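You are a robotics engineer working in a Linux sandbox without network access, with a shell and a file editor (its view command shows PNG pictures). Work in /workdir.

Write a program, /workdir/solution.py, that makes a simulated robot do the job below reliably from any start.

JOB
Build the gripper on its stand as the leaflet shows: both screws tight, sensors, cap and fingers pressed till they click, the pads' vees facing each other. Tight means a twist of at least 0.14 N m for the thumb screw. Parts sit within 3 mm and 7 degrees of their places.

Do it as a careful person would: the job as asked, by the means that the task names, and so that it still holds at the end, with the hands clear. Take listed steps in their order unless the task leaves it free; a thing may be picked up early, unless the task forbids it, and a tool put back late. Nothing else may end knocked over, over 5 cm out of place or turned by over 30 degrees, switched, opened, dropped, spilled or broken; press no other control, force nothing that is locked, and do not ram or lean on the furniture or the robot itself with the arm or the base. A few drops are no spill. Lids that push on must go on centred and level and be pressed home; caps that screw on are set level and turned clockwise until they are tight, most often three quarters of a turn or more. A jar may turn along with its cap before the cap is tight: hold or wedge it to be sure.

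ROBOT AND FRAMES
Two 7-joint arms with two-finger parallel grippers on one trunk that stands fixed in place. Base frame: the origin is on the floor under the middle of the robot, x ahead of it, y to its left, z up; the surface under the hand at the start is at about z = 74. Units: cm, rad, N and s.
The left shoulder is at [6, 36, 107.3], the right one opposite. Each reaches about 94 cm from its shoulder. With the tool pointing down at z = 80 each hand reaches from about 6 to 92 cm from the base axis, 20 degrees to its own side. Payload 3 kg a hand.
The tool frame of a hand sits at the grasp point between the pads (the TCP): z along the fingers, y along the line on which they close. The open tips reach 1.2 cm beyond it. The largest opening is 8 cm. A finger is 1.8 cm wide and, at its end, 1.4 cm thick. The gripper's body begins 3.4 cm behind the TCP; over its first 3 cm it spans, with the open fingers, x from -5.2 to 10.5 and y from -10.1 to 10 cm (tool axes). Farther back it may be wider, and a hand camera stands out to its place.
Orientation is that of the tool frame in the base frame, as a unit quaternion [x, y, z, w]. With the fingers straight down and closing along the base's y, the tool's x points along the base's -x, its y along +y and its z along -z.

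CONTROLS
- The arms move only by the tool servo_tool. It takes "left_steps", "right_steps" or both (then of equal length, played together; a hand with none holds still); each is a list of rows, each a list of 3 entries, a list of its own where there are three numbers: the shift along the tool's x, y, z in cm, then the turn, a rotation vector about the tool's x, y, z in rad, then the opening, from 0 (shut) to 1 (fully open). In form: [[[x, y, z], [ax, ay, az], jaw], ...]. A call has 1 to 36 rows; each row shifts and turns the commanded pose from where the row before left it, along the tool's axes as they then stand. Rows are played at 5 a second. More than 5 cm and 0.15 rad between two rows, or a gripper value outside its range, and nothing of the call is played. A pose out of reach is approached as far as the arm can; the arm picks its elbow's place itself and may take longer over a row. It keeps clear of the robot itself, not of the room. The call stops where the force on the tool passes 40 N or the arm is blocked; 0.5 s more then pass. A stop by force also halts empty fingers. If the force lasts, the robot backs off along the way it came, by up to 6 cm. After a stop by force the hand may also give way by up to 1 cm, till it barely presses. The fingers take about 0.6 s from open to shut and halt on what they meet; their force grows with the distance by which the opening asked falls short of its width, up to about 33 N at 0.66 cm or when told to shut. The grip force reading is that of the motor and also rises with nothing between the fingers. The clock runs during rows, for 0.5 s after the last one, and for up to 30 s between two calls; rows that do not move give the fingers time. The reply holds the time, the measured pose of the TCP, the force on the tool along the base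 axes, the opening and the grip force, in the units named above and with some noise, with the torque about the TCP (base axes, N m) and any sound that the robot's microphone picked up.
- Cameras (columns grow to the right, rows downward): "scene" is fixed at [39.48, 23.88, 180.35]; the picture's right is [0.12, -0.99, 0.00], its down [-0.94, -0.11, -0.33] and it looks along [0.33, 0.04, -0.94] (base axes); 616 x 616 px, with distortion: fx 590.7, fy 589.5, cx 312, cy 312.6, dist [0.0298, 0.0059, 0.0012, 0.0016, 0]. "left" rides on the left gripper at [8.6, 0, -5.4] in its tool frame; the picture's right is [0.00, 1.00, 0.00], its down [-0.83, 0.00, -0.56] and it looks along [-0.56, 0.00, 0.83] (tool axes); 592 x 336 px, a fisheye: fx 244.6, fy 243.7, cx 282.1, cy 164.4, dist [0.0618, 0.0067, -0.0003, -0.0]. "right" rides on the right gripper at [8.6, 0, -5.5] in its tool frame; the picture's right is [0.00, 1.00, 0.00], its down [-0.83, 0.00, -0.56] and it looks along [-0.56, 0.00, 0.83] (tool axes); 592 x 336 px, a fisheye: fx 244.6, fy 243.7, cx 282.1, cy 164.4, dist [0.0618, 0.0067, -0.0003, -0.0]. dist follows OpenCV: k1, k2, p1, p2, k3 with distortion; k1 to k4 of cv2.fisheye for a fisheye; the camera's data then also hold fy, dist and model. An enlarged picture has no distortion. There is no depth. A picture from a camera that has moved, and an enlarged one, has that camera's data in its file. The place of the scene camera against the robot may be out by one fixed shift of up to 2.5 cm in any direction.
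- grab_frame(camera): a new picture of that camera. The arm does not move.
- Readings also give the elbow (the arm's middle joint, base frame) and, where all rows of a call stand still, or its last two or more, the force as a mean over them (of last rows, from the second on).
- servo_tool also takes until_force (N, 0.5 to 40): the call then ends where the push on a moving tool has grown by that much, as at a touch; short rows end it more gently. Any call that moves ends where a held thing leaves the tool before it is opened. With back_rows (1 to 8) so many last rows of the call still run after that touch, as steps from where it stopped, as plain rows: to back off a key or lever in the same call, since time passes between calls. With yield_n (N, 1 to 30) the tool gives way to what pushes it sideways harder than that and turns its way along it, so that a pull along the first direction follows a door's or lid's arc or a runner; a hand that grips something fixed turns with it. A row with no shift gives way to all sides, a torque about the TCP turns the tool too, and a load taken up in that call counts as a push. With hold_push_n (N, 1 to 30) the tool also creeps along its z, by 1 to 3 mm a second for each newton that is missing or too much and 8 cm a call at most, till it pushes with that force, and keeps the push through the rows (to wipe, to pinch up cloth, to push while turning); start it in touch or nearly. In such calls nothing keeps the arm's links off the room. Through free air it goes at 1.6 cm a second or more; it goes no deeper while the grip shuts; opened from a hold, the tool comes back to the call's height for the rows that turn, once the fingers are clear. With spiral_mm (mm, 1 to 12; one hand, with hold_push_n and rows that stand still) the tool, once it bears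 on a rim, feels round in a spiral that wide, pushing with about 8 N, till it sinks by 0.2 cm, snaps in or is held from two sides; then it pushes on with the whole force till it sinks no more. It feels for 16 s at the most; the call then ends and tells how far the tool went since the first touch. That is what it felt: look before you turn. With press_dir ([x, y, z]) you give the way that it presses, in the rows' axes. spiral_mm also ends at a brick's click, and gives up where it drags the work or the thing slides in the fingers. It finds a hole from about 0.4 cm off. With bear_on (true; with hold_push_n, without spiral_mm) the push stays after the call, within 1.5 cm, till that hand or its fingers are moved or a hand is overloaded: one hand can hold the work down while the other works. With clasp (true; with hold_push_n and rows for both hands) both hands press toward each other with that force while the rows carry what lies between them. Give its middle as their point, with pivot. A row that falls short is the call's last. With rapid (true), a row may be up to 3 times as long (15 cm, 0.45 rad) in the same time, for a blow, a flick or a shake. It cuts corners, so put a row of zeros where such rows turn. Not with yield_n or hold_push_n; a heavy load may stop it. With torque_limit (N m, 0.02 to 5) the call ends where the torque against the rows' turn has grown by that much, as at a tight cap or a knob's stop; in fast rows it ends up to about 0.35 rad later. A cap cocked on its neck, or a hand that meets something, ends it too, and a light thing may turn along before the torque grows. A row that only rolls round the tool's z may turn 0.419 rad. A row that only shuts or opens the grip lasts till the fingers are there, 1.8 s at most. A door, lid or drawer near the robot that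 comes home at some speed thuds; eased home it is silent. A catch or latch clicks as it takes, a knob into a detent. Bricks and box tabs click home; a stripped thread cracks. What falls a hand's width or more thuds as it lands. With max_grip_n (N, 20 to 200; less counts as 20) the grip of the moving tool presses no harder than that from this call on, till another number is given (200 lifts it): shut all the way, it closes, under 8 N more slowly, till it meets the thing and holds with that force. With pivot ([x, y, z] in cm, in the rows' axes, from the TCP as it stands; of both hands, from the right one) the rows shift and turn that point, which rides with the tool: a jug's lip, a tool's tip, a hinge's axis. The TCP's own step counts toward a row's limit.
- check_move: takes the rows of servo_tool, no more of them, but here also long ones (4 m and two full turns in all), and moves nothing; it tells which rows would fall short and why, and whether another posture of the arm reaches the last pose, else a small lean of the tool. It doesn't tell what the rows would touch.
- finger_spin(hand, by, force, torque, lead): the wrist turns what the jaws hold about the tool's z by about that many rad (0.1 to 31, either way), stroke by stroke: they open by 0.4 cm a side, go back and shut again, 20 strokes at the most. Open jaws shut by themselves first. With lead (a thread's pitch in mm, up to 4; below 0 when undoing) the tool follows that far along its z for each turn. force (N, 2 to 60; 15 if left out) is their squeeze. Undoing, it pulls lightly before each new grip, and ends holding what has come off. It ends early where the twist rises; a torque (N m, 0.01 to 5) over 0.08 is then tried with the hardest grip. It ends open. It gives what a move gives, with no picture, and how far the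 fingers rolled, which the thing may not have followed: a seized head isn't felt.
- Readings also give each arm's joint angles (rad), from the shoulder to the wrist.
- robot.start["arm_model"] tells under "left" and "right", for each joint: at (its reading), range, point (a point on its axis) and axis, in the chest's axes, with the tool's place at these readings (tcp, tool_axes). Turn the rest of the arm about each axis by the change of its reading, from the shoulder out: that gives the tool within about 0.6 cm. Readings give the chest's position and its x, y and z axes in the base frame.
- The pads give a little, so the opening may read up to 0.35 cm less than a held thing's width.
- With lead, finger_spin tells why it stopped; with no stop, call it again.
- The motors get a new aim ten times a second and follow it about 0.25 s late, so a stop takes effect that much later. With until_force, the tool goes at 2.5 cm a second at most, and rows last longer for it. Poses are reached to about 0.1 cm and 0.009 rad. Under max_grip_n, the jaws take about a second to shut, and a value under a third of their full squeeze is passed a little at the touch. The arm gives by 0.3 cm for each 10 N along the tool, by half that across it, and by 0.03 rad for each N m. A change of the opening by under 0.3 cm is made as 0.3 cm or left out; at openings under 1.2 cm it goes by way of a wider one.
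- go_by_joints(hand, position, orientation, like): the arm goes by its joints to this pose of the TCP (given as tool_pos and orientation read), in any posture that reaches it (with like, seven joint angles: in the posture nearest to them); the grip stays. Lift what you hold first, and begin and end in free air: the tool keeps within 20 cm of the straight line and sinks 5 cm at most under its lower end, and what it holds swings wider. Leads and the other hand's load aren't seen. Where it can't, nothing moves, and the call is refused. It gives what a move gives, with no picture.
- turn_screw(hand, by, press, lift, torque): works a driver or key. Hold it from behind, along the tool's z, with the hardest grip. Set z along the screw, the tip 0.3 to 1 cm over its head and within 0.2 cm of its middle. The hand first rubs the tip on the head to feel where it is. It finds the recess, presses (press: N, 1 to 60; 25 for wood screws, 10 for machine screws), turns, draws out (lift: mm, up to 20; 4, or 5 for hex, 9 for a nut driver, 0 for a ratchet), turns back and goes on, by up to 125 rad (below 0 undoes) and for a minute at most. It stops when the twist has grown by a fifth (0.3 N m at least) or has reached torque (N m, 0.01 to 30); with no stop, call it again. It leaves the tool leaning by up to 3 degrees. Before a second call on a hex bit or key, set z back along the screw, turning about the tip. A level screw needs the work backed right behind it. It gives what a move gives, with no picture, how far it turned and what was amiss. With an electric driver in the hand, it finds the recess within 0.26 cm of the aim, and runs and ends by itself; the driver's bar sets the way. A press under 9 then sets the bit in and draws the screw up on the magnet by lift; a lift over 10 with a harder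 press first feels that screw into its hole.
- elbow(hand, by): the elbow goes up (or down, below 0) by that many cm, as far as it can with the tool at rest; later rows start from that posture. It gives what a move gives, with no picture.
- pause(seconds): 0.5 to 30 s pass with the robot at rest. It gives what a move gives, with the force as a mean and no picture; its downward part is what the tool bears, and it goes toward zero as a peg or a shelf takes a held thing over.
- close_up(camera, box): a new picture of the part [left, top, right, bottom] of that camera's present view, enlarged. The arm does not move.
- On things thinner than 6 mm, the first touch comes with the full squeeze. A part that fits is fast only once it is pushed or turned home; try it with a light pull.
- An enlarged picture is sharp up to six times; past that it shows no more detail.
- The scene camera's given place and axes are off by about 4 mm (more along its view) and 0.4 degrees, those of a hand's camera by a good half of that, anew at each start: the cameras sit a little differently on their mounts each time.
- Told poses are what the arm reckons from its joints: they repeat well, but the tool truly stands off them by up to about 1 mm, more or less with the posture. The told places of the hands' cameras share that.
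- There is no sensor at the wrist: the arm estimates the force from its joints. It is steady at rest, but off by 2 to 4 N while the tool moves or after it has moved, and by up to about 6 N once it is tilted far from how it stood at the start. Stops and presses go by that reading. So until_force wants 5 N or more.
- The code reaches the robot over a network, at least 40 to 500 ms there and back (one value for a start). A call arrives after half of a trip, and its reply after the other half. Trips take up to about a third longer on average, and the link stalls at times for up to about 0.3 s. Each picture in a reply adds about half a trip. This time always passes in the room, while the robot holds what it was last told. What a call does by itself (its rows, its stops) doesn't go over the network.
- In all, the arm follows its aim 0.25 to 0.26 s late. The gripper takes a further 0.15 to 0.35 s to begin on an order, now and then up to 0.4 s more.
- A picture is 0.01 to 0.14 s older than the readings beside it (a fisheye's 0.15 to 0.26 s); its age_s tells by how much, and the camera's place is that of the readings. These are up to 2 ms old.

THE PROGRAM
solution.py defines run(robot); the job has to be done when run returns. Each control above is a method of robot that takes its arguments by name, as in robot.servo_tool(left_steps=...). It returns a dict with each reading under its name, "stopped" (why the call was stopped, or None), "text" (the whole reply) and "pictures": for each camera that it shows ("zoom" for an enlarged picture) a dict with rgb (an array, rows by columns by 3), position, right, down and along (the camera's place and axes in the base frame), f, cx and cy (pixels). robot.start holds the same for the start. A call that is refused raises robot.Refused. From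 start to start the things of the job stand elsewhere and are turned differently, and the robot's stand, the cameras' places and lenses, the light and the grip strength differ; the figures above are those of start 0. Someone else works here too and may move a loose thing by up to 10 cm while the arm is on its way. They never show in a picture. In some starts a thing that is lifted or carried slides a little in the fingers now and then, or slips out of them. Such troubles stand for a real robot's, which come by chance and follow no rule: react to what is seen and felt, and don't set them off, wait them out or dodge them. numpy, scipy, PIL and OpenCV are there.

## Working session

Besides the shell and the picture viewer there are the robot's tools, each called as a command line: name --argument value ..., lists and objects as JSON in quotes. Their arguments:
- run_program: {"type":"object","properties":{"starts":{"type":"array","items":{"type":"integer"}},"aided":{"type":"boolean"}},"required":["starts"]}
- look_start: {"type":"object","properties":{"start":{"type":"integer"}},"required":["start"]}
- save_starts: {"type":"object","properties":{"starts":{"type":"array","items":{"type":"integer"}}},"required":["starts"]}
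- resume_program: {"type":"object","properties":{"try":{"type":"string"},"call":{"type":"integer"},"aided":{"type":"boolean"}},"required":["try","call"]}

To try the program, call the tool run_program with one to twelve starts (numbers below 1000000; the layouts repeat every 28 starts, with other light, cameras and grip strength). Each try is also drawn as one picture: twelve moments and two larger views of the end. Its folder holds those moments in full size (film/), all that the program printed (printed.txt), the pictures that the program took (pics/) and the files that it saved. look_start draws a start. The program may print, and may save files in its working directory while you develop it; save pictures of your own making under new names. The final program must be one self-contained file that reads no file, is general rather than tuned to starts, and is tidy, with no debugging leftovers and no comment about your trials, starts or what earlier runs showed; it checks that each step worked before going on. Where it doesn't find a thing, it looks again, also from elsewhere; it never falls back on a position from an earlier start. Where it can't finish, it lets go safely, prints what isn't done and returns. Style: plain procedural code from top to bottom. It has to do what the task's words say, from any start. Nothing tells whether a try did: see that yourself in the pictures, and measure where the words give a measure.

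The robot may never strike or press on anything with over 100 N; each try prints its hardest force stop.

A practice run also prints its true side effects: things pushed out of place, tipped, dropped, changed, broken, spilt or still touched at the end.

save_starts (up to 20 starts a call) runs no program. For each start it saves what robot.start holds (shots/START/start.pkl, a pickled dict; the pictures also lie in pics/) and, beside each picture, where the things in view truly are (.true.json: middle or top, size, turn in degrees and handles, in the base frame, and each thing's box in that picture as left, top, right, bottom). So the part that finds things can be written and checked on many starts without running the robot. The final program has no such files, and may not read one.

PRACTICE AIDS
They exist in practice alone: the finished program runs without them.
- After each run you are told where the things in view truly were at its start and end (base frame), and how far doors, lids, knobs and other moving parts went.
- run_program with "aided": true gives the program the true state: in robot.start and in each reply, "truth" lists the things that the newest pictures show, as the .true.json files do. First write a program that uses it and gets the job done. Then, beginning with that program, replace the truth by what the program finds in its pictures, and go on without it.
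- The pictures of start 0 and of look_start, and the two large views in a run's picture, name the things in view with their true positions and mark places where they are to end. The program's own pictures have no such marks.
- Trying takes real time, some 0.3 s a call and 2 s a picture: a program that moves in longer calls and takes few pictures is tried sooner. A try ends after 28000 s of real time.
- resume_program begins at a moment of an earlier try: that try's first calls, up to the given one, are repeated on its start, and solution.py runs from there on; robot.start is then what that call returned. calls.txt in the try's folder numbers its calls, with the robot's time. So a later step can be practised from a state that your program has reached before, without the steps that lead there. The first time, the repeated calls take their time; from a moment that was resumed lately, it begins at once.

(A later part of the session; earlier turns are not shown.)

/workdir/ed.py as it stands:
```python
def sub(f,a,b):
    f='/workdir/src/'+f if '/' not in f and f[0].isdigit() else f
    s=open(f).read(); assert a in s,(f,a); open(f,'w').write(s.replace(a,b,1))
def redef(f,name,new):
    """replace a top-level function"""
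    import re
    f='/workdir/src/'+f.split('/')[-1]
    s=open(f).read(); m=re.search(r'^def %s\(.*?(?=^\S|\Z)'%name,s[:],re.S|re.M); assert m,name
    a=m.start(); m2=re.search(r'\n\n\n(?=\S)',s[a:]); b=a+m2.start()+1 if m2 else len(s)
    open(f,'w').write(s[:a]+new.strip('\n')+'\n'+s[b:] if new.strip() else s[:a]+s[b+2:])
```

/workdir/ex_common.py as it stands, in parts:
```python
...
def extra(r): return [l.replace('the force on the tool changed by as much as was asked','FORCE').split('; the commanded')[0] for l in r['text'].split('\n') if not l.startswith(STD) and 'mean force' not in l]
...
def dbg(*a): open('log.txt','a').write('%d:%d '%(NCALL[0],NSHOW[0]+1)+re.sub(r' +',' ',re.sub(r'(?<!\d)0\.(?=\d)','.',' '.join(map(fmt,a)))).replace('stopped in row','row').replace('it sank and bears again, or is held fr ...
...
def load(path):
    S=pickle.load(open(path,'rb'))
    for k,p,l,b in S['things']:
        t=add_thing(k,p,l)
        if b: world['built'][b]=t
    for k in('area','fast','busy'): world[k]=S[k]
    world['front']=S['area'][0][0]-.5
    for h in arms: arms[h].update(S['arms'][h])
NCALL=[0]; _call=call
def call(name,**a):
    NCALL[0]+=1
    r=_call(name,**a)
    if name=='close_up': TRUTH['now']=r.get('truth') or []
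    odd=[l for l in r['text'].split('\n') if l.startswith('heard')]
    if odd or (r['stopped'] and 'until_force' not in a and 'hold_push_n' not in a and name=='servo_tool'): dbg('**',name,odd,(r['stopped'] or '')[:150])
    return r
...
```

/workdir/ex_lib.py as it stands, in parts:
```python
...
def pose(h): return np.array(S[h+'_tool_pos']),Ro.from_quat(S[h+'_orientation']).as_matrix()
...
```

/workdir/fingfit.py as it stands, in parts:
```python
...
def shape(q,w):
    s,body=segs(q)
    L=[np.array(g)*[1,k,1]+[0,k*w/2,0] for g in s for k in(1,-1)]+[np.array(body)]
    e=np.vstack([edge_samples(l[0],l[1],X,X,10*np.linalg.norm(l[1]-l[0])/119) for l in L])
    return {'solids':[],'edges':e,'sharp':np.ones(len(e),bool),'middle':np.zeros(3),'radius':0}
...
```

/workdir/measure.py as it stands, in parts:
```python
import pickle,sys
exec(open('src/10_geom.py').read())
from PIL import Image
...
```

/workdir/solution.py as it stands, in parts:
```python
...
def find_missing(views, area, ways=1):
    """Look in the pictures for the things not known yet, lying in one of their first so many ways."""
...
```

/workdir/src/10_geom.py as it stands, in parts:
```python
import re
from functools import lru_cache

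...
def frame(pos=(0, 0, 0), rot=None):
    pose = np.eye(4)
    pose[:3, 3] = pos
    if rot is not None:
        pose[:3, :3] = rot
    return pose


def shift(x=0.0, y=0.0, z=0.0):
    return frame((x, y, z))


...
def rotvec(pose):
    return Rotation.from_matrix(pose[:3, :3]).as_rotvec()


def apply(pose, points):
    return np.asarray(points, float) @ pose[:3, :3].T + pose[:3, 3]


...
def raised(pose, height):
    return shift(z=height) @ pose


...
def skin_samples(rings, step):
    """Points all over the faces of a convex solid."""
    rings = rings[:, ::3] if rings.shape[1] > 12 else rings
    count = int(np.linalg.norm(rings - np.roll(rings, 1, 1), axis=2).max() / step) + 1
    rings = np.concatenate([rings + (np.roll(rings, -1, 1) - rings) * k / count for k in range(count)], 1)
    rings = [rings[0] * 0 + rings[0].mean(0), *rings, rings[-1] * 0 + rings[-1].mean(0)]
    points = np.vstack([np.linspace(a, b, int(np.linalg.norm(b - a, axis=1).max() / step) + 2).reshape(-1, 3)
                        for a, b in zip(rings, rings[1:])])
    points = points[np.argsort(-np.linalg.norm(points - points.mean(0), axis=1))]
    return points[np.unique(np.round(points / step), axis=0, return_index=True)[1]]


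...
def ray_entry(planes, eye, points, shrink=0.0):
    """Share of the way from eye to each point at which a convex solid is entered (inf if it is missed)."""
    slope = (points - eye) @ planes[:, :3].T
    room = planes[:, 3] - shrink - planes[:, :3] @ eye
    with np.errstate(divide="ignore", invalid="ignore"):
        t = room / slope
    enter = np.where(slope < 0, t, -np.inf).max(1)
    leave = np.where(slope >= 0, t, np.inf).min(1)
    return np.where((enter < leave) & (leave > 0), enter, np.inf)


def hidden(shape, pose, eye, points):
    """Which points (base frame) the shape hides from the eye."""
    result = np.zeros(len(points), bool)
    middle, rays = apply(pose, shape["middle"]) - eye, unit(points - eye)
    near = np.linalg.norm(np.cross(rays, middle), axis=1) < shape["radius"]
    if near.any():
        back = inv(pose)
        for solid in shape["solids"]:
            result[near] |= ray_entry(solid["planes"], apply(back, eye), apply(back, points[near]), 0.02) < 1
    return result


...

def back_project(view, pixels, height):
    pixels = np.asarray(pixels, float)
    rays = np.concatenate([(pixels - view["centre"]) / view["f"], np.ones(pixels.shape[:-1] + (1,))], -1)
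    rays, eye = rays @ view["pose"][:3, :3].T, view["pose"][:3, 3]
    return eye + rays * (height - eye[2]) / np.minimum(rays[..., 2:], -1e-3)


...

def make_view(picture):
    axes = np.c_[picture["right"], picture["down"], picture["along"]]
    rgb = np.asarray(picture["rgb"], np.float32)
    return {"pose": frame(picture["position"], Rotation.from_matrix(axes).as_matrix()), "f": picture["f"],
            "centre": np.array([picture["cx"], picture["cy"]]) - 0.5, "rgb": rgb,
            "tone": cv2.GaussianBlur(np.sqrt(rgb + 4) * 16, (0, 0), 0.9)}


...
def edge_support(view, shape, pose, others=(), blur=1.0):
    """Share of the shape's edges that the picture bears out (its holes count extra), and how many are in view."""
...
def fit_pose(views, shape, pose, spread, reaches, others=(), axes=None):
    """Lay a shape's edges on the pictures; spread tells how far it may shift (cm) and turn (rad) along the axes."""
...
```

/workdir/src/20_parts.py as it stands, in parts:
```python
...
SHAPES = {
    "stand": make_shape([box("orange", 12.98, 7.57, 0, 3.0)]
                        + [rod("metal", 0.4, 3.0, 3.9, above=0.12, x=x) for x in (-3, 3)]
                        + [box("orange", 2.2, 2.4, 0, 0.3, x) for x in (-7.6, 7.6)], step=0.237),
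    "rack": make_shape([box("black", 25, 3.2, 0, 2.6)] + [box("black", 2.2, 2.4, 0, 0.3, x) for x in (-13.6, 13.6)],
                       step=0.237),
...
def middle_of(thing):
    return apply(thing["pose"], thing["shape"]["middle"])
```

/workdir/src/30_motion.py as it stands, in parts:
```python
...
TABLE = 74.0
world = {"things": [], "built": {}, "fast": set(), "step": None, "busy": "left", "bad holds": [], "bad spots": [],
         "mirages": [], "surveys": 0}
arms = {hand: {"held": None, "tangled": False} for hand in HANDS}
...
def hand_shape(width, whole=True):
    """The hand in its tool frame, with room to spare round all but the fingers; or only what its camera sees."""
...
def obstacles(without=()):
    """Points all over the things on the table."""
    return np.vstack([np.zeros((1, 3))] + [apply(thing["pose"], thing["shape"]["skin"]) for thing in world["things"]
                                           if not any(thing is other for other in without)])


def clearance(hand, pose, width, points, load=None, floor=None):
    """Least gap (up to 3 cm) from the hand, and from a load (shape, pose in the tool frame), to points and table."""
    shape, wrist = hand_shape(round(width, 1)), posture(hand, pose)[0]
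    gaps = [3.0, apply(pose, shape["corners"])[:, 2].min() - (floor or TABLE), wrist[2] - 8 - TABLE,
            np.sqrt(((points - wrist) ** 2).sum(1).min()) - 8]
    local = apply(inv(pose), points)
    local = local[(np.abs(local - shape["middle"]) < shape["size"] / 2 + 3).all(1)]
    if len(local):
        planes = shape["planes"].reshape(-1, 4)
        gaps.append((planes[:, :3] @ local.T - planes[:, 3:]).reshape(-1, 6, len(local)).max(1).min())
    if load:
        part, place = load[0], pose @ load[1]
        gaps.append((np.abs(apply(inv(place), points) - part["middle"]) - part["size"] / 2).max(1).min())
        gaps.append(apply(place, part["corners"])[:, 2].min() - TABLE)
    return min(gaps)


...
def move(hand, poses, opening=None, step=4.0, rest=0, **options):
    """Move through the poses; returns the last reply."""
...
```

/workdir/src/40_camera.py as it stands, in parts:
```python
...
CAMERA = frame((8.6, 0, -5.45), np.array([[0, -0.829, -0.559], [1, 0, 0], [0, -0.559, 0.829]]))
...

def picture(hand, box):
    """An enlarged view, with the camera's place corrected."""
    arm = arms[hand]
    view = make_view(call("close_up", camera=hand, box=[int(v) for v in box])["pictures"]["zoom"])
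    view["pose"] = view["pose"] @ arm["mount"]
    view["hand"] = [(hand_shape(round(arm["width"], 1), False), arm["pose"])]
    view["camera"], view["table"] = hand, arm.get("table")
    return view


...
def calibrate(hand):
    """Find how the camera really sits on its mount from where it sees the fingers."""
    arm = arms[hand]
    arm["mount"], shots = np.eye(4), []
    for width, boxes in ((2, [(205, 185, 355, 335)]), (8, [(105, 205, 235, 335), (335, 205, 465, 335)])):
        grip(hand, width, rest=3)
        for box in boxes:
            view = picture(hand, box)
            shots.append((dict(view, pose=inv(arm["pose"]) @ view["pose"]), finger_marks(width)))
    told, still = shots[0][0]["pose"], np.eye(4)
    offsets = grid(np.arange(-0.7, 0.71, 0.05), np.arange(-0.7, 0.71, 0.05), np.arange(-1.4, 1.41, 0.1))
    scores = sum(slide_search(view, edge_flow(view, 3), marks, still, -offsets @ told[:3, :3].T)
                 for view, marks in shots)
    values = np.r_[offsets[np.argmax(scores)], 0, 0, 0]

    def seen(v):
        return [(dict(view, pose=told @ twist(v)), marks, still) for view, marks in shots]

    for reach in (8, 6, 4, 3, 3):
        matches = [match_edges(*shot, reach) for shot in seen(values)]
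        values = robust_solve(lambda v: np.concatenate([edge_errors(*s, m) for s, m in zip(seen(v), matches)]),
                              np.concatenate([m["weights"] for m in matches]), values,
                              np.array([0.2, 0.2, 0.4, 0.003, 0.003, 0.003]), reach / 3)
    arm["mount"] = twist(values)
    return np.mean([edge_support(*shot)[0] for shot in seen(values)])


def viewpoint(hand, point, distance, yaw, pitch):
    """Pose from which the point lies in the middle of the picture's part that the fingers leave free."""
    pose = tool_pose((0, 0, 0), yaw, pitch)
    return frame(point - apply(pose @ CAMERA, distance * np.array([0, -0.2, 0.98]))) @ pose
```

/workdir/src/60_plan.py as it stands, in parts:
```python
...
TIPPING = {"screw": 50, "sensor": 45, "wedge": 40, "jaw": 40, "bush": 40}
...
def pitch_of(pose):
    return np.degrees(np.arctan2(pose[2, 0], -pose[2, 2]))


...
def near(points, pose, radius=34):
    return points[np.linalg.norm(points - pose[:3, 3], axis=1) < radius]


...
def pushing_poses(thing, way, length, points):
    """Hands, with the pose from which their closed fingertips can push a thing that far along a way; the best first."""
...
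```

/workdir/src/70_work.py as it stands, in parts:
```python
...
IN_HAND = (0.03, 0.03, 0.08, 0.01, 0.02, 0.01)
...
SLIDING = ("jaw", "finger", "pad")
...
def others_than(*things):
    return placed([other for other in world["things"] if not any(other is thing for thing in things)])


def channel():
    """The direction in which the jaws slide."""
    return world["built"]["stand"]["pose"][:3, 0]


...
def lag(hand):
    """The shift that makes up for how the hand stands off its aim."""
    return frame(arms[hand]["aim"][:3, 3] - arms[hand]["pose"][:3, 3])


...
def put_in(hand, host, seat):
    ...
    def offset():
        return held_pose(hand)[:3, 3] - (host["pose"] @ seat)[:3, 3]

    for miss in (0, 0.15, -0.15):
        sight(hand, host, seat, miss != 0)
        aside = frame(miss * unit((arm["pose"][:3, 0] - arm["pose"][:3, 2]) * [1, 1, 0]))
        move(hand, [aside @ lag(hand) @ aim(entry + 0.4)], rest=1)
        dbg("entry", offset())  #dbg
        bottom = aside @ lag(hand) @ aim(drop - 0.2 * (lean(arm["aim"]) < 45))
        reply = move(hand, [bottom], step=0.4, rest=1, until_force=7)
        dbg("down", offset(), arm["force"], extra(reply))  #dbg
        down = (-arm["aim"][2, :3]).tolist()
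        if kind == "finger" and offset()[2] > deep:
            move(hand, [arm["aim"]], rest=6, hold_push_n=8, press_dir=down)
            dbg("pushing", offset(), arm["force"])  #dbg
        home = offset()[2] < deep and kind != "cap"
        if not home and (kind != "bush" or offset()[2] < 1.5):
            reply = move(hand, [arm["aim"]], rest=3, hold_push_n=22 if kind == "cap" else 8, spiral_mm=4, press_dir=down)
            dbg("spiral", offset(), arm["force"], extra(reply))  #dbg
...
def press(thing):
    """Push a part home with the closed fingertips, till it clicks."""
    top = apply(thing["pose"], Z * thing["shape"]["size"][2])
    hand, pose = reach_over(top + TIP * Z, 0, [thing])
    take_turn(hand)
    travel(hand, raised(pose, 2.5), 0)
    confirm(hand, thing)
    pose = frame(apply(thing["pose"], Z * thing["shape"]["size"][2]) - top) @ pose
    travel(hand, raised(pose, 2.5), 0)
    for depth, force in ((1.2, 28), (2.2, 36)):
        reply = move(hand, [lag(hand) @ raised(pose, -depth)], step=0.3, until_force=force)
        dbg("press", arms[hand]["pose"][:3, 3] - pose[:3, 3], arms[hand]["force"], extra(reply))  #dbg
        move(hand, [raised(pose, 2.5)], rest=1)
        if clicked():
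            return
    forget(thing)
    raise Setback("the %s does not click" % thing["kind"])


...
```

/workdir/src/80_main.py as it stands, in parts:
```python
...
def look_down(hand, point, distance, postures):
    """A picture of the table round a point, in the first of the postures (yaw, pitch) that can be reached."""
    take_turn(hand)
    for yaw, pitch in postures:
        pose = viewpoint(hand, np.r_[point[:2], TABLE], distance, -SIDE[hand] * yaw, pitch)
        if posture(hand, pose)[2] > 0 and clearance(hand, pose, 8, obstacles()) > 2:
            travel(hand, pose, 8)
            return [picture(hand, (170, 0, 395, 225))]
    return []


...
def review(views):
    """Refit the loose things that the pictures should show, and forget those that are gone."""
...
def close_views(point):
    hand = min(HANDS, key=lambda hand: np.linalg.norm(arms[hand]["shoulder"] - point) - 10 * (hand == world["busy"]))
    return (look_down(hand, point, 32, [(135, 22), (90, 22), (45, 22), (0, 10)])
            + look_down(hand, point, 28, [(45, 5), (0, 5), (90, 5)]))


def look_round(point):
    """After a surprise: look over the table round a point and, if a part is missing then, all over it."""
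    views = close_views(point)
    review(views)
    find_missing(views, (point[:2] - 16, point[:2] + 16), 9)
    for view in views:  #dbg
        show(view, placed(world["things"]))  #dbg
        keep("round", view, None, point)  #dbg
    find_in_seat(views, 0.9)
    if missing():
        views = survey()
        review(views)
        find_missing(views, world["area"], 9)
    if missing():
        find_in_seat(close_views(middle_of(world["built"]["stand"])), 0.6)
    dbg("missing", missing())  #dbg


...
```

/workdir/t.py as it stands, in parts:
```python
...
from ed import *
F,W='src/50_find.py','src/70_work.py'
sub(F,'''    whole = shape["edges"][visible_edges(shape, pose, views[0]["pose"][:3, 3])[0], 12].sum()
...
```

```bash
cd /workdir; grep -n -B8 -A8 '^138:' runs/031_start21/log.txt | cut -c1-220 | head -40; echo ------; grep -n -B8 -A8 '^141:' runs/031_start26/log.txt | cut -c1-220 | head -40; echo -----; grep -n -B6 -A6 '^309:' runs/031_start26/log.txt | cut -c1-220; echo; grep -h -B0 -A12 '>> cover' runs/031_start*/log.txt | grep -E '>> cover|at part|width' | cut -c1-160
```

```text
83-132:23 refit housing [ .01 -.06 0. ] -.05 .92 166
84-132:23 refit jaw [.05 0. 0. ] -.14 .67 176
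85-132:23 refit jaw [ .04 -.03 .01] -.20 .68 172
86-132:23 refit jaw [.04 .15 0. ] -.78 .54 202
87-132:23 confirm jaw .66 0 [.04 0. 0. ] TRUE ([-.04 -.06 -.07] 0)
88-132:24 >> cover left (cover 0 .30 y 0 0)
89-135:24 look cover (.98 .98) [ .14 -.01 -.03] TRUE ([-.02 .07 .02] 0)
90-137:25 at part [ 0. .04 -.06] False
91:138:25 ** servo_tool [] row 1 (left hand): the force on the tool passed its limit at 40 N (the readings are from after the stop); the commanded pose is now the mea
92:138:25 width 6.56 5.60
93:138:25 !! SETBACK the fingers did not get hold of the cover [83.62 39.71 75.28]
94-144:27 missing []
95-144:27 >> cover left (cover -2 .30 y 0 0)
96-146:27 look cover (.99 .99) [ .09 -.06 -.02] TRUE ([-.01 .05 -.01] 0)
97-148:28 at part [-.01 .04 -.05] False
98-149:28 width 5.59 5.60
99-152:28 in hand [-.01 -.02 0. ] ray 0 .22 (.70 .70) TRUE ([ .04 -0. -.05] 0)
100-152:28 refit housing [-.13 -.13 -.01] .15 .91 156
101-153:29 entry [ .1 -.02 2.34]
------
56-132:15 look wedge (.95 .95) [ .17 .04 -.1 ] TRUE ([-.07 .06 .05] 0)
57-134:16 at part [-.06 -0. -.05] False
58-135:16 width 2.38 2.40
59-138:16 in hand [-.01 -.02 -.03] ray 0 -.12 (.60 .60) TRUE ([ .13 -.01 -.15] 0)
60-138:16 refit housing [ .02 -.07 .01] .36 .84 192
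61-138:16 refit piston [-.05 .06 -0. ] .00 .64 20
62-139:17 entry [-.04 -.03 1.81]
63-140:17 down [.01 .05 .78] [0. 2.4 5. ] []
64:141:17 ** servo_tool [] row 1 (left hand): the force on the tool passed its limit at 40 N (the readings are from after the stop); the commanded pose is now the mea
65-143:17 refit housing [-.05 -.01 -.01] -.10 .82 321
66-143:17 refit wedge [ .02 -.01 -.01] .11 .92 106
67-143:17 confirm wedge .91 0 [ .02 -.02 -0. ] TRUE ([ .13 -.01 -.03] 0)
68-143:18 >> jaw left (jaw 0 2.80 y 180 0)
69-145:18 look jaw (.73 .73) [-.05 .15 .08] TRUE ([ .1 -.04 -.06] 0)
70-147:19 at part [ .03 -0. 0. ] False
71-148:19 width .96 1.00
72-151:19 in hand [-.02 -.05 .05] ray 0 -.62 (.45 .45) TRUE ([.08 .04 .03] 1)
-----
185-298:44 ** servo_tool ['heard: snap'] 
186-298:44 press [ .06 -.06 .1 ] [-8.8 5.7 24.3] ['heard: snap']
187-299:44 >> moving the sensor right (sensor 0 1.90 z 0 -97) [81.25 -5.95]
188-302:44 look sensor (.57 .65) [.01 .35 .03] TRUE ([ .05 -.27 .33] 90)
189-304:45 at part [-.1 .05 -.01] False
190-305:45 width 3.73 3.80
191:309:45 ** servo_tool [] row 1 (right hand): the force on the tool passed its limit at 40 N (the readings are from after the stop); the commanded pose is now the me
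192-310:45 >> sensor left (sensor 0 3.10 y 0 76)
193-313:45 look sensor (.74 .74) [-.19 -.27 -.04] TRUE ([-.01 .07 0. ] 90)
194-315:46 at part [-.01 -0. -.03] False
195-316:46 width 1.16 1.28
196-317:46 sighting .11 [ .53 -0. 2.14]
197-320:46 in hand [-.01 -.01 -.09] ray 0 .64 (.47 .47) TRUE ([ .03 -.01 -.02] 0)

133:21 >> cover left (cover 0 .30 y 0 0)
137:22 at part [-.04 -0. -.02] False
138:22 width 5.57 5.60
132:23 >> cover left (cover -4 .30 y 0 0)
137:24 at part [ .03 -.1 -.08] False
138:24 width 5.58 5.60
110:19 >> cover left (cover 0 .30 y 0 0)
114:20 at part [ .06 -.07 -.07] False
115:20 width 5.58 5.60
132:24 >> cover left (cover 0 .30 y 0 0)
137:25 at part [ 0. .04 -.06] False
138:25 width 6.56 5.60
144:27 >> cover left (cover -2 .30 y 0 0)
148:28 at part [-.01 .04 -.05] False
149:28 width 5.59 5.60
143:21 >> cover left (cover 0 .30 y 0 0)
148:22 at part [-.01 -.01 .01] False
149:22 width 5.59 5.60
133:21 >> cover left (cover 0 .30 y 0 0)
137:22 at part [-0. .07 .03] False
138:22 width 5.59 5.60
179:25 >> cover left (cover 0 .30 y 0 0)
183:26 at part [ .02 -.03 -.02] False
184:26 width 5.58 5.60
114:19 >> cover left (cover 0 .30 y 0 0)
118:20 at part [.04 0. .07] False
119:20 width 5.58 5.60
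110:19 >> cover left (cover 0 .30 y 0 0)
114:20 at part [ .02 -.06 -.04] False
115:20 width 5.59 5.60
186:30 >> cover left (cover 0 .30 y 0 0)
191:31 at part [ .05 -.03 -.05] False
192:31 width 5.58 5.60
```

```bash
cd /workdir; ls runs | tail -15; ls runs/031_start21 | head -30
```

```text
028_start25
028_start26
028_start27
029_start19
030_start26
031_start0
031_start1
031_start19
031_start21
031_start22
031_start24
031_start26
031_start3
031_start4
031_start5
calls.txt
film
film.png
k_hand_037_1.pkl
k_hand_051_4.pkl
k_hand_064_7.pkl
k_hand_069_8.pkl
k_hand_086_12.pkl
k_hand_100_15.pkl
k_hand_113_18.pkl
k_hand_127_21.pkl
k_hand_152_27.pkl
k_hand_167_30.pkl
k_hand_193_34.pkl
k_hand_218_38.pkl
k_hand_244_42.pkl
k_hand_278_47.pkl
k_hand_309_51.pkl
k_hand_343_56.pkl
k_hand_364_60.pkl
k_hand_380_63.pkl
k_round_078_10.pkl
k_round_078_11.pkl
k_round_144_25.pkl
k_round_144_26.pkl
k_seat_042_2.pkl
k_seat_056_5.pkl
k_seat_091_13.pkl
k_seat_105_16.pkl
k_seat_118_19.pkl
```

```bash
cd /workdir; cp -r src src_031
cat > /tmp/e.py <<'EOF'
import sys; sys.path.insert(0,'/workdir')
from ed import *
sub('30_motion.py','np.sqrt(((points - wrist) ** 2).sum(1).min()) - 8]','np.sqrt(((points - wrist) ** 2).sum(1).min(initial=np.inf)) - 8]')
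sub('30_motion.py','part["size"] / 2).max(1).min())','part["size"] / 2).max(1).min(initial=np.inf))')
sub('30_motion.py','np.vstack([np.zeros((1, 3))] + [apply','np.vstack([np.zeros((0, 3))] + [apply')
sub('80_main.py','''    views = close_views(point)
    review(views)
    find_missing(views, (point[:2] - 16, point[:2] + 16), 9)''','''    spot = np.clip(point[:2], *world["area"])
    views = close_views(np.r_[spot, TABLE])
    review(views)
    find_missing(views, (spot - 16, spot + 16), 9)''')
redef('10_geom.py','back_project','')
sub('40_camera.py','''    return np.mean([edge_support(*shot)[0] for shot in seen(values)])
''','')
sub('10_geom.py','rings = [rings[0] * 0 + rings[0].mean(0), *rings, rings[-1] * 0 + rings[-1].mean(0)]','rings = [rings[0].mean(0, keepdims=True), *rings, rings[-1].mean(0, keepdims=True)]')
sub('70_work.py','''        reply = move(hand, [bottom], step=0.4, rest=1, until_force=7)
        dbg("down", offset(), arm["force"], extra(reply))  #dbg''','''        move(hand, [bottom], step=0.4, rest=1, until_force=7)
        dbg("down", offset(), arm["force"], extra(LAST[0]))  #dbg''')
sub('70_work.py','''        reply = move(hand, [lag(hand) @ raised(pose, -depth)], step=0.3, until_force=force)
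        dbg("press", arms[hand]["pose"][:3, 3] - pose[:3, 3], arms[hand]["force"], extra(reply))  #dbg''','''        move(hand, [lag(hand) @ raised(pose, -depth)], step=0.3, until_force=force)
        dbg("press", arms[hand]["pose"][:3, 3] - pose[:3, 3], arms[hand]["force"], extra(LAST[0]))  #dbg''')
sub('/workdir/ex_common.py','NCALL=[0]; _call=call','NCALL=[0]; LAST=[None]; _call=call')
sub('/workdir/ex_common.py',"    r=_call(name,**a)\n","    r=LAST[0]=_call(name,**a)\n")
EOF
python3 /tmp/e.py
cat > final.sh <<'EOF'
#!/bin/bash
cd /workdir
cat src/[1-8]*.py | grep -v '#dbg$' > solution.py
python3 lint.py solution.py
EOF
chmod +x final.sh
cat > lint.py <<'EOF'
import ast,sys,re,builtins
s=open(sys.argv[1]).read(); t=ast.parse(s)
names=[n.id for n in ast.walk(t) if isinstance(n,ast.Name) and isinstance(n.ctx,ast.Load)]
top=set()
for n in t.body:
    if isinstance(n,(ast.FunctionDef,ast.ClassDef)): top.add(n.name)
    elif isinstance(n,ast.Assign): top|={m.id for x in n.targets for m in ast.walk(x) if isinstance(m,ast.Name)}
    elif isinstance(n,(ast.Import,ast.ImportFrom)): top|={(a.asname or a.name) for a in n.names}
print('unused top-level:',[n for n in top if n not in names])
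for f in t.body:
    if isinstance(f,ast.FunctionDef):
        st={n.id for n in ast.walk(f) if isinstance(n,ast.Name) and isinstance(n.ctx,ast.Store)}|{a.arg for n in ast.walk(f) if isinstance(n,ast.arguments) for a in n.args+[x for x in(n.vararg,n.kwarg) if x]}|{n.name for n in ast.walk(f) if isinstance(n,(ast.FunctionDef,ast.ExceptHandler)) and n is not f and n.name}
        ld={n.id for n in ast.walk(f) if isinstance(n,ast.Name) and isinstance(n.ctx,ast.Load)}
        if st-ld-{'_'}: print(f.name,'unused',st-ld-{'_'})
        if ld-st-top-set(dir(builtins)): print(f.name,'UNDEFINED',ld-st-top-set(dir(builtins)))
        if st&top: print(f.name,'shadows',st&top)
L=s.split('\n'); print(len(L),'lines; over 120:',[(i+1,len(l)) for i,l in enumerate(L) if len(l)>120])
EOF
./final.sh
python3 - <<'EOF'
import json,glob
zs=set()
for f in glob.glob('/workdir/shots/*/pics/*scene.true.json'):
    d=json.load(open(f)); d=d if isinstance(d,list) else d.get('things',d)
    for t in d:
        if 'stand' in t['name']: zs.add(json.dumps({k:v[2] for k,v in t.items() if k in('top','centre','middle')}))
print(zs)
EOF
```

```text
unused top-level: ['run']
ray_entry shadows {'leave'}
hidden shadows {'near'}
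make_view shadows {'picture'}
picture shadows {'box'}
calibrate shadows {'box'}
viewpoint unused {'hand'}
1866 lines; over 120: [(315, 121), (398, 122), (598, 121), (926, 124), (1157, 125), (1168, 124), (1263, 121), (1366, 121), (1370, 122), (1379, 123), (1404, 129), (1485, 121), (1506, 122), (1629, 125), (1768, 121)]
set()
```

```bash
cd /workdir; ls shots/0 shots/0/pics; python3 - <<'EOF'
import json,glob
f=sorted(glob.glob('/workdir/shots/*/pics/*.true.json'))
print(len(f)); print(open(f[0]).read()[:900])
EOF
for n in 315 398 598 926 1157 1168 1263 1366 1370 1379 1404 1485 1506 1629 1768; do sed -n ${n}p solution.py; done
```

```text
shots/0:
pics
start.pkl

shots/0/pics:
000_left.json
000_left.png
000_left.true.json
000_right.json
000_right.png
000_right.true.json
000_scene.json
000_scene.png
000_scene.true.json
120
{"time_s": 0.0, "things": [{"name": "gripper housing", "centre": [81.6, 56.0, 76.4], "size": [11.0, 5.6, 4.8], "yaw": -125.0, "tilt": 0, "foot_top_z": [74.0, 78.8]}, {"name": "steel piston", "centre": [78.2, 12.5, 75.8], "size": [2.0, 2.0, 3.6], "yaw": 32.0, "tilt": 0, "foot_top_z": [74.0, 77.6], "box": [188, 235, 198, 249]}, {"name": "brass bush", "centre": [71.6, 36.9, 74.5], "size": [2.4, 2.4, 1.0], "yaw": -73.0, "tilt": 0, "foot_top_z": [74.0, 75.0], "box": [303, 213, 316, 226]}, {"name": "red wedge", "centre": [81.0, 19.4, 74.6], "size": [3.2, 2.4, 1.3], "yaw": 98.0, "tilt": 0, "foot_top_z": [74.0, 75.3], "box": [218, 243, 234, 255]}, {"name": "base jaw", "centre": [74.3, 6.9, 75.6], "size": [3.7, 2.5, 3.3], "yaw": -61.0, "tilt": 0, "foot_top_z": [74.0, 77.3], "box": [152, 218, 172, 229]}, {"name": "orange vee pad", "centre": [59.2, -7.1, 74.9], "size": [2.0, 2.2, 1.8], "yaw": 48.0,
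    edges, weights = shape["edges"][index[::stride]], (np.where(outline, 1.0, 0.5) * shape["edges"][index, 12])[::stride]
         "first finger": ("finger", "first jaw", shift(z=2.05)), "second finger": ("finger", "second jaw", shift(z=2.05)),
    """A free way to the goal; it may only be tight near its ends. A part is kept off the table's edge if that can be."""
        known = any(score > 0.5 and np.linalg.norm(apply(pose - group[0][1], shape["middle"])) < 1 for score, pose in finds)
                    picks.append({"cost": cost + hold["cost"], "hand": hand, "hold": hold, "pose": spun, "opening": opening})
        for excess in np.sign(pitch_of(tool)) * np.arange(0, TIPPING.get(kind, 25) + 1, 5) if abs(tool[2, 1]) < 0.2 else []:
        options = pushing_poses(thing, *strokes[k], near(points, frame(middle), 45)) if costs[k] < costs[0] - 0.3 else []
    fits = [fit_pose([view], shape, guess, IN_HAND, (8, 6, 4, 3), others_than(thing), tool[:3, :3]) for guess in guesses]
        merits[k] -= np.abs((apply(change, pinch) - pinch) @ tool[:3, :3]) @ doubt + 0.15 * np.linalg.norm(rotvec(change))
        seen = fit_pose([view], thing["shape"], frame(slide * channel()) @ thing["pose"], spread, (12, 8, 5, 3, 3), hiding)
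        eye, hiding = (pose @ CAMERA)[:3, 3], [(hand_shape(round(arm["width"], 1), False), pose), (shape, pose @ arm["in_hand"])]
            reply = move(hand, [arm["aim"]], rest=3, hold_push_n=22 if kind == "cap" else 8, spiral_mm=4, press_dir=down)
        finds.append((support - 2 * np.linalg.norm(aside) ** 2 * (thing["kind"] not in SLIDING), rise, aside * [1, 1, 0]))
    x, distance, yaw, pitch = [(70, 42, 135, 22), (74, 34, 60, 8), (66, 34, 160, 10), (76, 34, 10, 12)][world["surveys"] % 4]
        if thing["kind"] != "housing" and not thing["moved"] and np.linalg.norm(middle_of(thing) - gripper.mean(0)) < 20:
```

```bash
cd /workdir; python3 - <<'EOF'
import json,glob
zs={}
for f in glob.glob('/workdir/shots/*/pics/*scene.true.json'):
    for t in json.load(open(f))['things']:
        if 'foot_top_z' in t and t['name'] in('gripper housing','red wedge'): zs[t['foot_top_z'][0]]=zs.get(t['foot_top_z'][0],0)+1
print(zs)
EOF
cat > /tmp/e.py <<'EOF'
import sys; sys.path.insert(0,'/workdir')
from ed import *
sub('10_geom.py','''    edges, weights = shape["edges"][index[::stride]], (np.where(outline, 1.0, 0.5) * shape["edges"][index, 12])[::stride]
''','''    edges = shape["edges"][index[::stride]]
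    weights = np.where(outline[::stride], 1.0, 0.5) * edges[:, 12]
''')
sub('10_geom.py','''    leave = np.where(slope >= 0, t, np.inf).min(1)
    return np.where((enter < leave) & (leave > 0), enter, np.inf)''','''    emerge = np.where(slope >= 0, t, np.inf).min(1)
    return np.where((enter < emerge) & (emerge > 0), enter, np.inf)''')
sub('10_geom.py','''    near = np.linalg.norm(np.cross(rays, middle), axis=1) < shape["radius"]
    if near.any():''','''    close = np.linalg.norm(np.cross(rays, middle), axis=1) < shape["radius"]
    if close.any():''')
sub('10_geom.py','result[near] |= ray_entry(solid["planes"], apply(back, eye), apply(back, points[near]), 0.02) < 1','result[close] |= ray_entry(solid["planes"], apply(back, eye), apply(back, points[close]), 0.02) < 1')
sub('10_geom.py','''def make_view(picture):
    axes = np.c_[picture["right"], picture["down"], picture["along"]]
    rgb = np.asarray(picture["rgb"], np.float32)
    return {"pose": frame(picture["position"], Rotation.from_matrix(axes).as_matrix()), "f": picture["f"],
            "centre": np.array([picture["cx"], picture["cy"]]) - 0.5, "rgb": rgb,''','''def make_view(shot):
    axes = np.c_[shot["right"], shot["down"], shot["along"]]
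    rgb = np.asarray(shot["rgb"], np.float32)
    return {"pose": frame(shot["position"], Rotation.from_matrix(axes).as_matrix()), "f": shot["f"],
            "centre": np.array([shot["cx"], shot["cy"]]) - 0.5, "rgb": rgb,''')
sub('40_camera.py','def picture(hand, box):','def picture(hand, window):')
sub('40_camera.py','box=[int(v) for v in box]','box=[int(v) for v in window]')
sub('40_camera.py','for width, boxes in','for width, windows in')
sub('40_camera.py','''        for box in boxes:
            view = picture(hand, box)''','''        for window in windows:
            view = picture(hand, window)''')
sub('40_camera.py','def viewpoint(hand, point,','def viewpoint(point,')
sub('80_main.py','viewpoint(hand, np.r_','viewpoint(np.r_')
sub('20_parts.py','''("finger", "first jaw", shift(z=2.05)), "second finger"''','''("finger", "first jaw", shift(z=2.05)),
         "second finger"''')
sub('30_motion.py','''"""A free way to the goal; it may only be tight near its ends. A part is kept off the table's edge if that can be."""''','''"""A free way to the goal, tight only near its ends. A part is kept away from the table's edge if that can be."""''')
sub('50_find.py','''        known = any(score > 0.5 and np.linalg.norm(apply(pose - group[0][1], shape["middle"])) < 1 for score, pose in finds)
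''','''        known = any(score > 0.5 and np.linalg.norm(apply(pose - group[0][1], shape["middle"])) < 1
                    for score, pose in finds)
''')
sub('60_plan.py','''"hold": hold, "pose": spun, "opening": opening})
        if picks''','''"hold": hold, "pose": spun,
                                  "opening": opening})
        if picks''')
sub('60_plan.py','''        for excess in np.sign(pitch_of(tool)) * np.arange(0, TIPPING.get(kind, 25) + 1, 5) if abs(tool[2, 1]) < 0.2 else []:
''','''        if abs(tool[2, 1]) >= 0.2:
            continue
        for excess in np.sign(pitch_of(tool)) * np.arange(0, TIPPING.get(kind, 25) + 1, 5):
''')
sub('60_plan.py','''        options = pushing_poses(thing, *strokes[k], near(points, frame(middle), 45)) if costs[k] < costs[0] - 0.3 else []
        if options:
            return options[0][1], options[0][2], (strokes[k][1] + 0.5) * strokes[k][0]''','''        way, length = strokes[k]
        options = costs[k] < costs[0] - 0.3 and pushing_poses(thing, way, length, near(points, frame(middle), 45))
        if options:
            _, hand, pose = options[0]
            return hand, pose, (length + 0.5) * way''')
sub('70_work.py','''    fits = [fit_pose([view], shape, guess, IN_HAND, (8, 6, 4, 3), others_than(thing), tool[:3, :3]) for guess in guesses]
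''','''    fits = [fit_pose([view], shape, guess, IN_HAND, (8, 6, 4, 3), others_than(thing), tool[:3, :3])
            for guess in guesses]
''')
sub('70_work.py','''        merits[k] -= np.abs((apply(change, pinch) - pinch) @ tool[:3, :3]) @ doubt + 0.15 * np.linalg.norm(rotvec(change))
''','''        slide = (apply(change, pinch) - pinch) @ tool[:3, :3]
        merits[k] -= np.abs(slide) @ doubt + 0.15 * np.linalg.norm(rotvec(change))
''')
sub('70_work.py','''        seen = fit_pose([view], thing["shape"], frame(slide * channel()) @ thing["pose"], spread, (12, 8, 5, 3, 3), hiding)
''','''        guess = frame(slide * channel()) @ thing["pose"]
        seen = fit_pose([view], thing["shape"], guess, spread, (12, 8, 5, 3, 3), hiding)
''')
sub('70_work.py','''        eye, hiding = (pose @ CAMERA)[:3, 3], [(hand_shape(round(arm["width"], 1), False), pose), (shape, pose @ arm["in_hand"])]
''','''        eye = (pose @ CAMERA)[:3, 3]
        hiding = [(hand_shape(round(arm["width"], 1), False), pose), (shape, pose @ arm["in_hand"])]
''')
sub('70_work.py','''            reply = move(hand, [arm["aim"]], rest=3, hold_push_n=22 if kind == "cap" else 8, spiral_mm=4, press_dir=down)
''','''            force = 22 if kind == "cap" else 8
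            reply = move(hand, [arm["aim"]], rest=3, hold_push_n=force, spiral_mm=4, press_dir=down)
''')
sub('70_work.py','''        finds.append((support - 2 * np.linalg.norm(aside) ** 2 * (thing["kind"] not in SLIDING), rise, aside * [1, 1, 0]))
''','''        doubt = 0 if thing["kind"] in SLIDING else 2 * np.linalg.norm(aside) ** 2
        finds.append((support - doubt, rise, aside * [1, 1, 0]))
''')
sub('80_main.py','''    x, distance, yaw, pitch = [(70, 42, 135, 22), (74, 34, 60, 8), (66, 34, 160, 10), (76, 34, 10, 12)][world["surveys"] % 4]
''','''    rounds = [(70, 42, 135, 22), (74, 34, 60, 8), (66, 34, 160, 10), (76, 34, 10, 12)]
    x, distance, yaw, pitch = rounds[world["surveys"] % len(rounds)]
''')
sub('80_main.py','''        if thing["kind"] != "housing" and not thing["moved"] and np.linalg.norm(middle_of(thing) - gripper.mean(0)) < 20:
''','''        close = np.linalg.norm(middle_of(thing) - gripper.mean(0)) < 20
        if close and thing["kind"] != "housing" and not thing["moved"]:
''')
sub('10_geom.py','import re\n','''"""Builds the gripper on its stand, in the order of the leaflet.

The hand cameras find each part by laying a model of its edges on their pictures. A planner picks a hand and a hold
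that suit both the place where the part lies and its seat, and has the part moved first if there are none. Over the
seat, the part in the fingers and the gripper are measured in one picture; the part is then felt in, pressed or screwed
home, and looked at again. After any setback the robot looks round and takes the step up anew.
"""
import re
''')
EOF
python3 /tmp/e.py; ./final.sh; ./build.sh ex_common.py; python3 -c "
import importlib.util,time
t=time.time(); s=importlib.util.spec_from_file_location('s','/workdir/solution.py'); m=importlib.util.module_from_spec(s); s.loader.exec_module(m); print(time.time()-t, {k:len(v['skin']) for k,v in m.SHAPES.items()})"
cat src_031/[1-8]*.py ex_common.py > /tmp/old.py; python3 -c "
import importlib.util,time
t=time.time(); s=importlib.util.spec_from_file_location('s','/tmp/old.py'); m=importlib.util.module_from_spec(s); s.loader.exec_module(m); print(time.time()-t, {k:len(v['skin']) for k,v in m.SHAPES.items()})"
```

```text
{74.0: 80}
unused top-level: ['run']
1889 lines; over 120: []
0.48273634910583496 {'stand': 992, 'rack': 990, 'rest': 580, 'leaflet': 3284, 'housing': 1810, 'piston': 164, 'bush': 138, 'wedge': 254, 'jaw': 416, 'cover': 650, 'screw': 202, 'cap': 120, 'sensor': 144, 'finger': 462, 'pad': 220}
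0.40634989738464355 {'stand': 992, 'rack': 990, 'rest': 580, 'leaflet': 3284, 'housing': 1810, 'piston': 164, 'bush': 138, 'wedge': 254, 'jaw': 416, 'cover': 650, 'screw': 202, 'cap': 120, 'sensor': 144, 'finger': 462, 'pad': 220}
```

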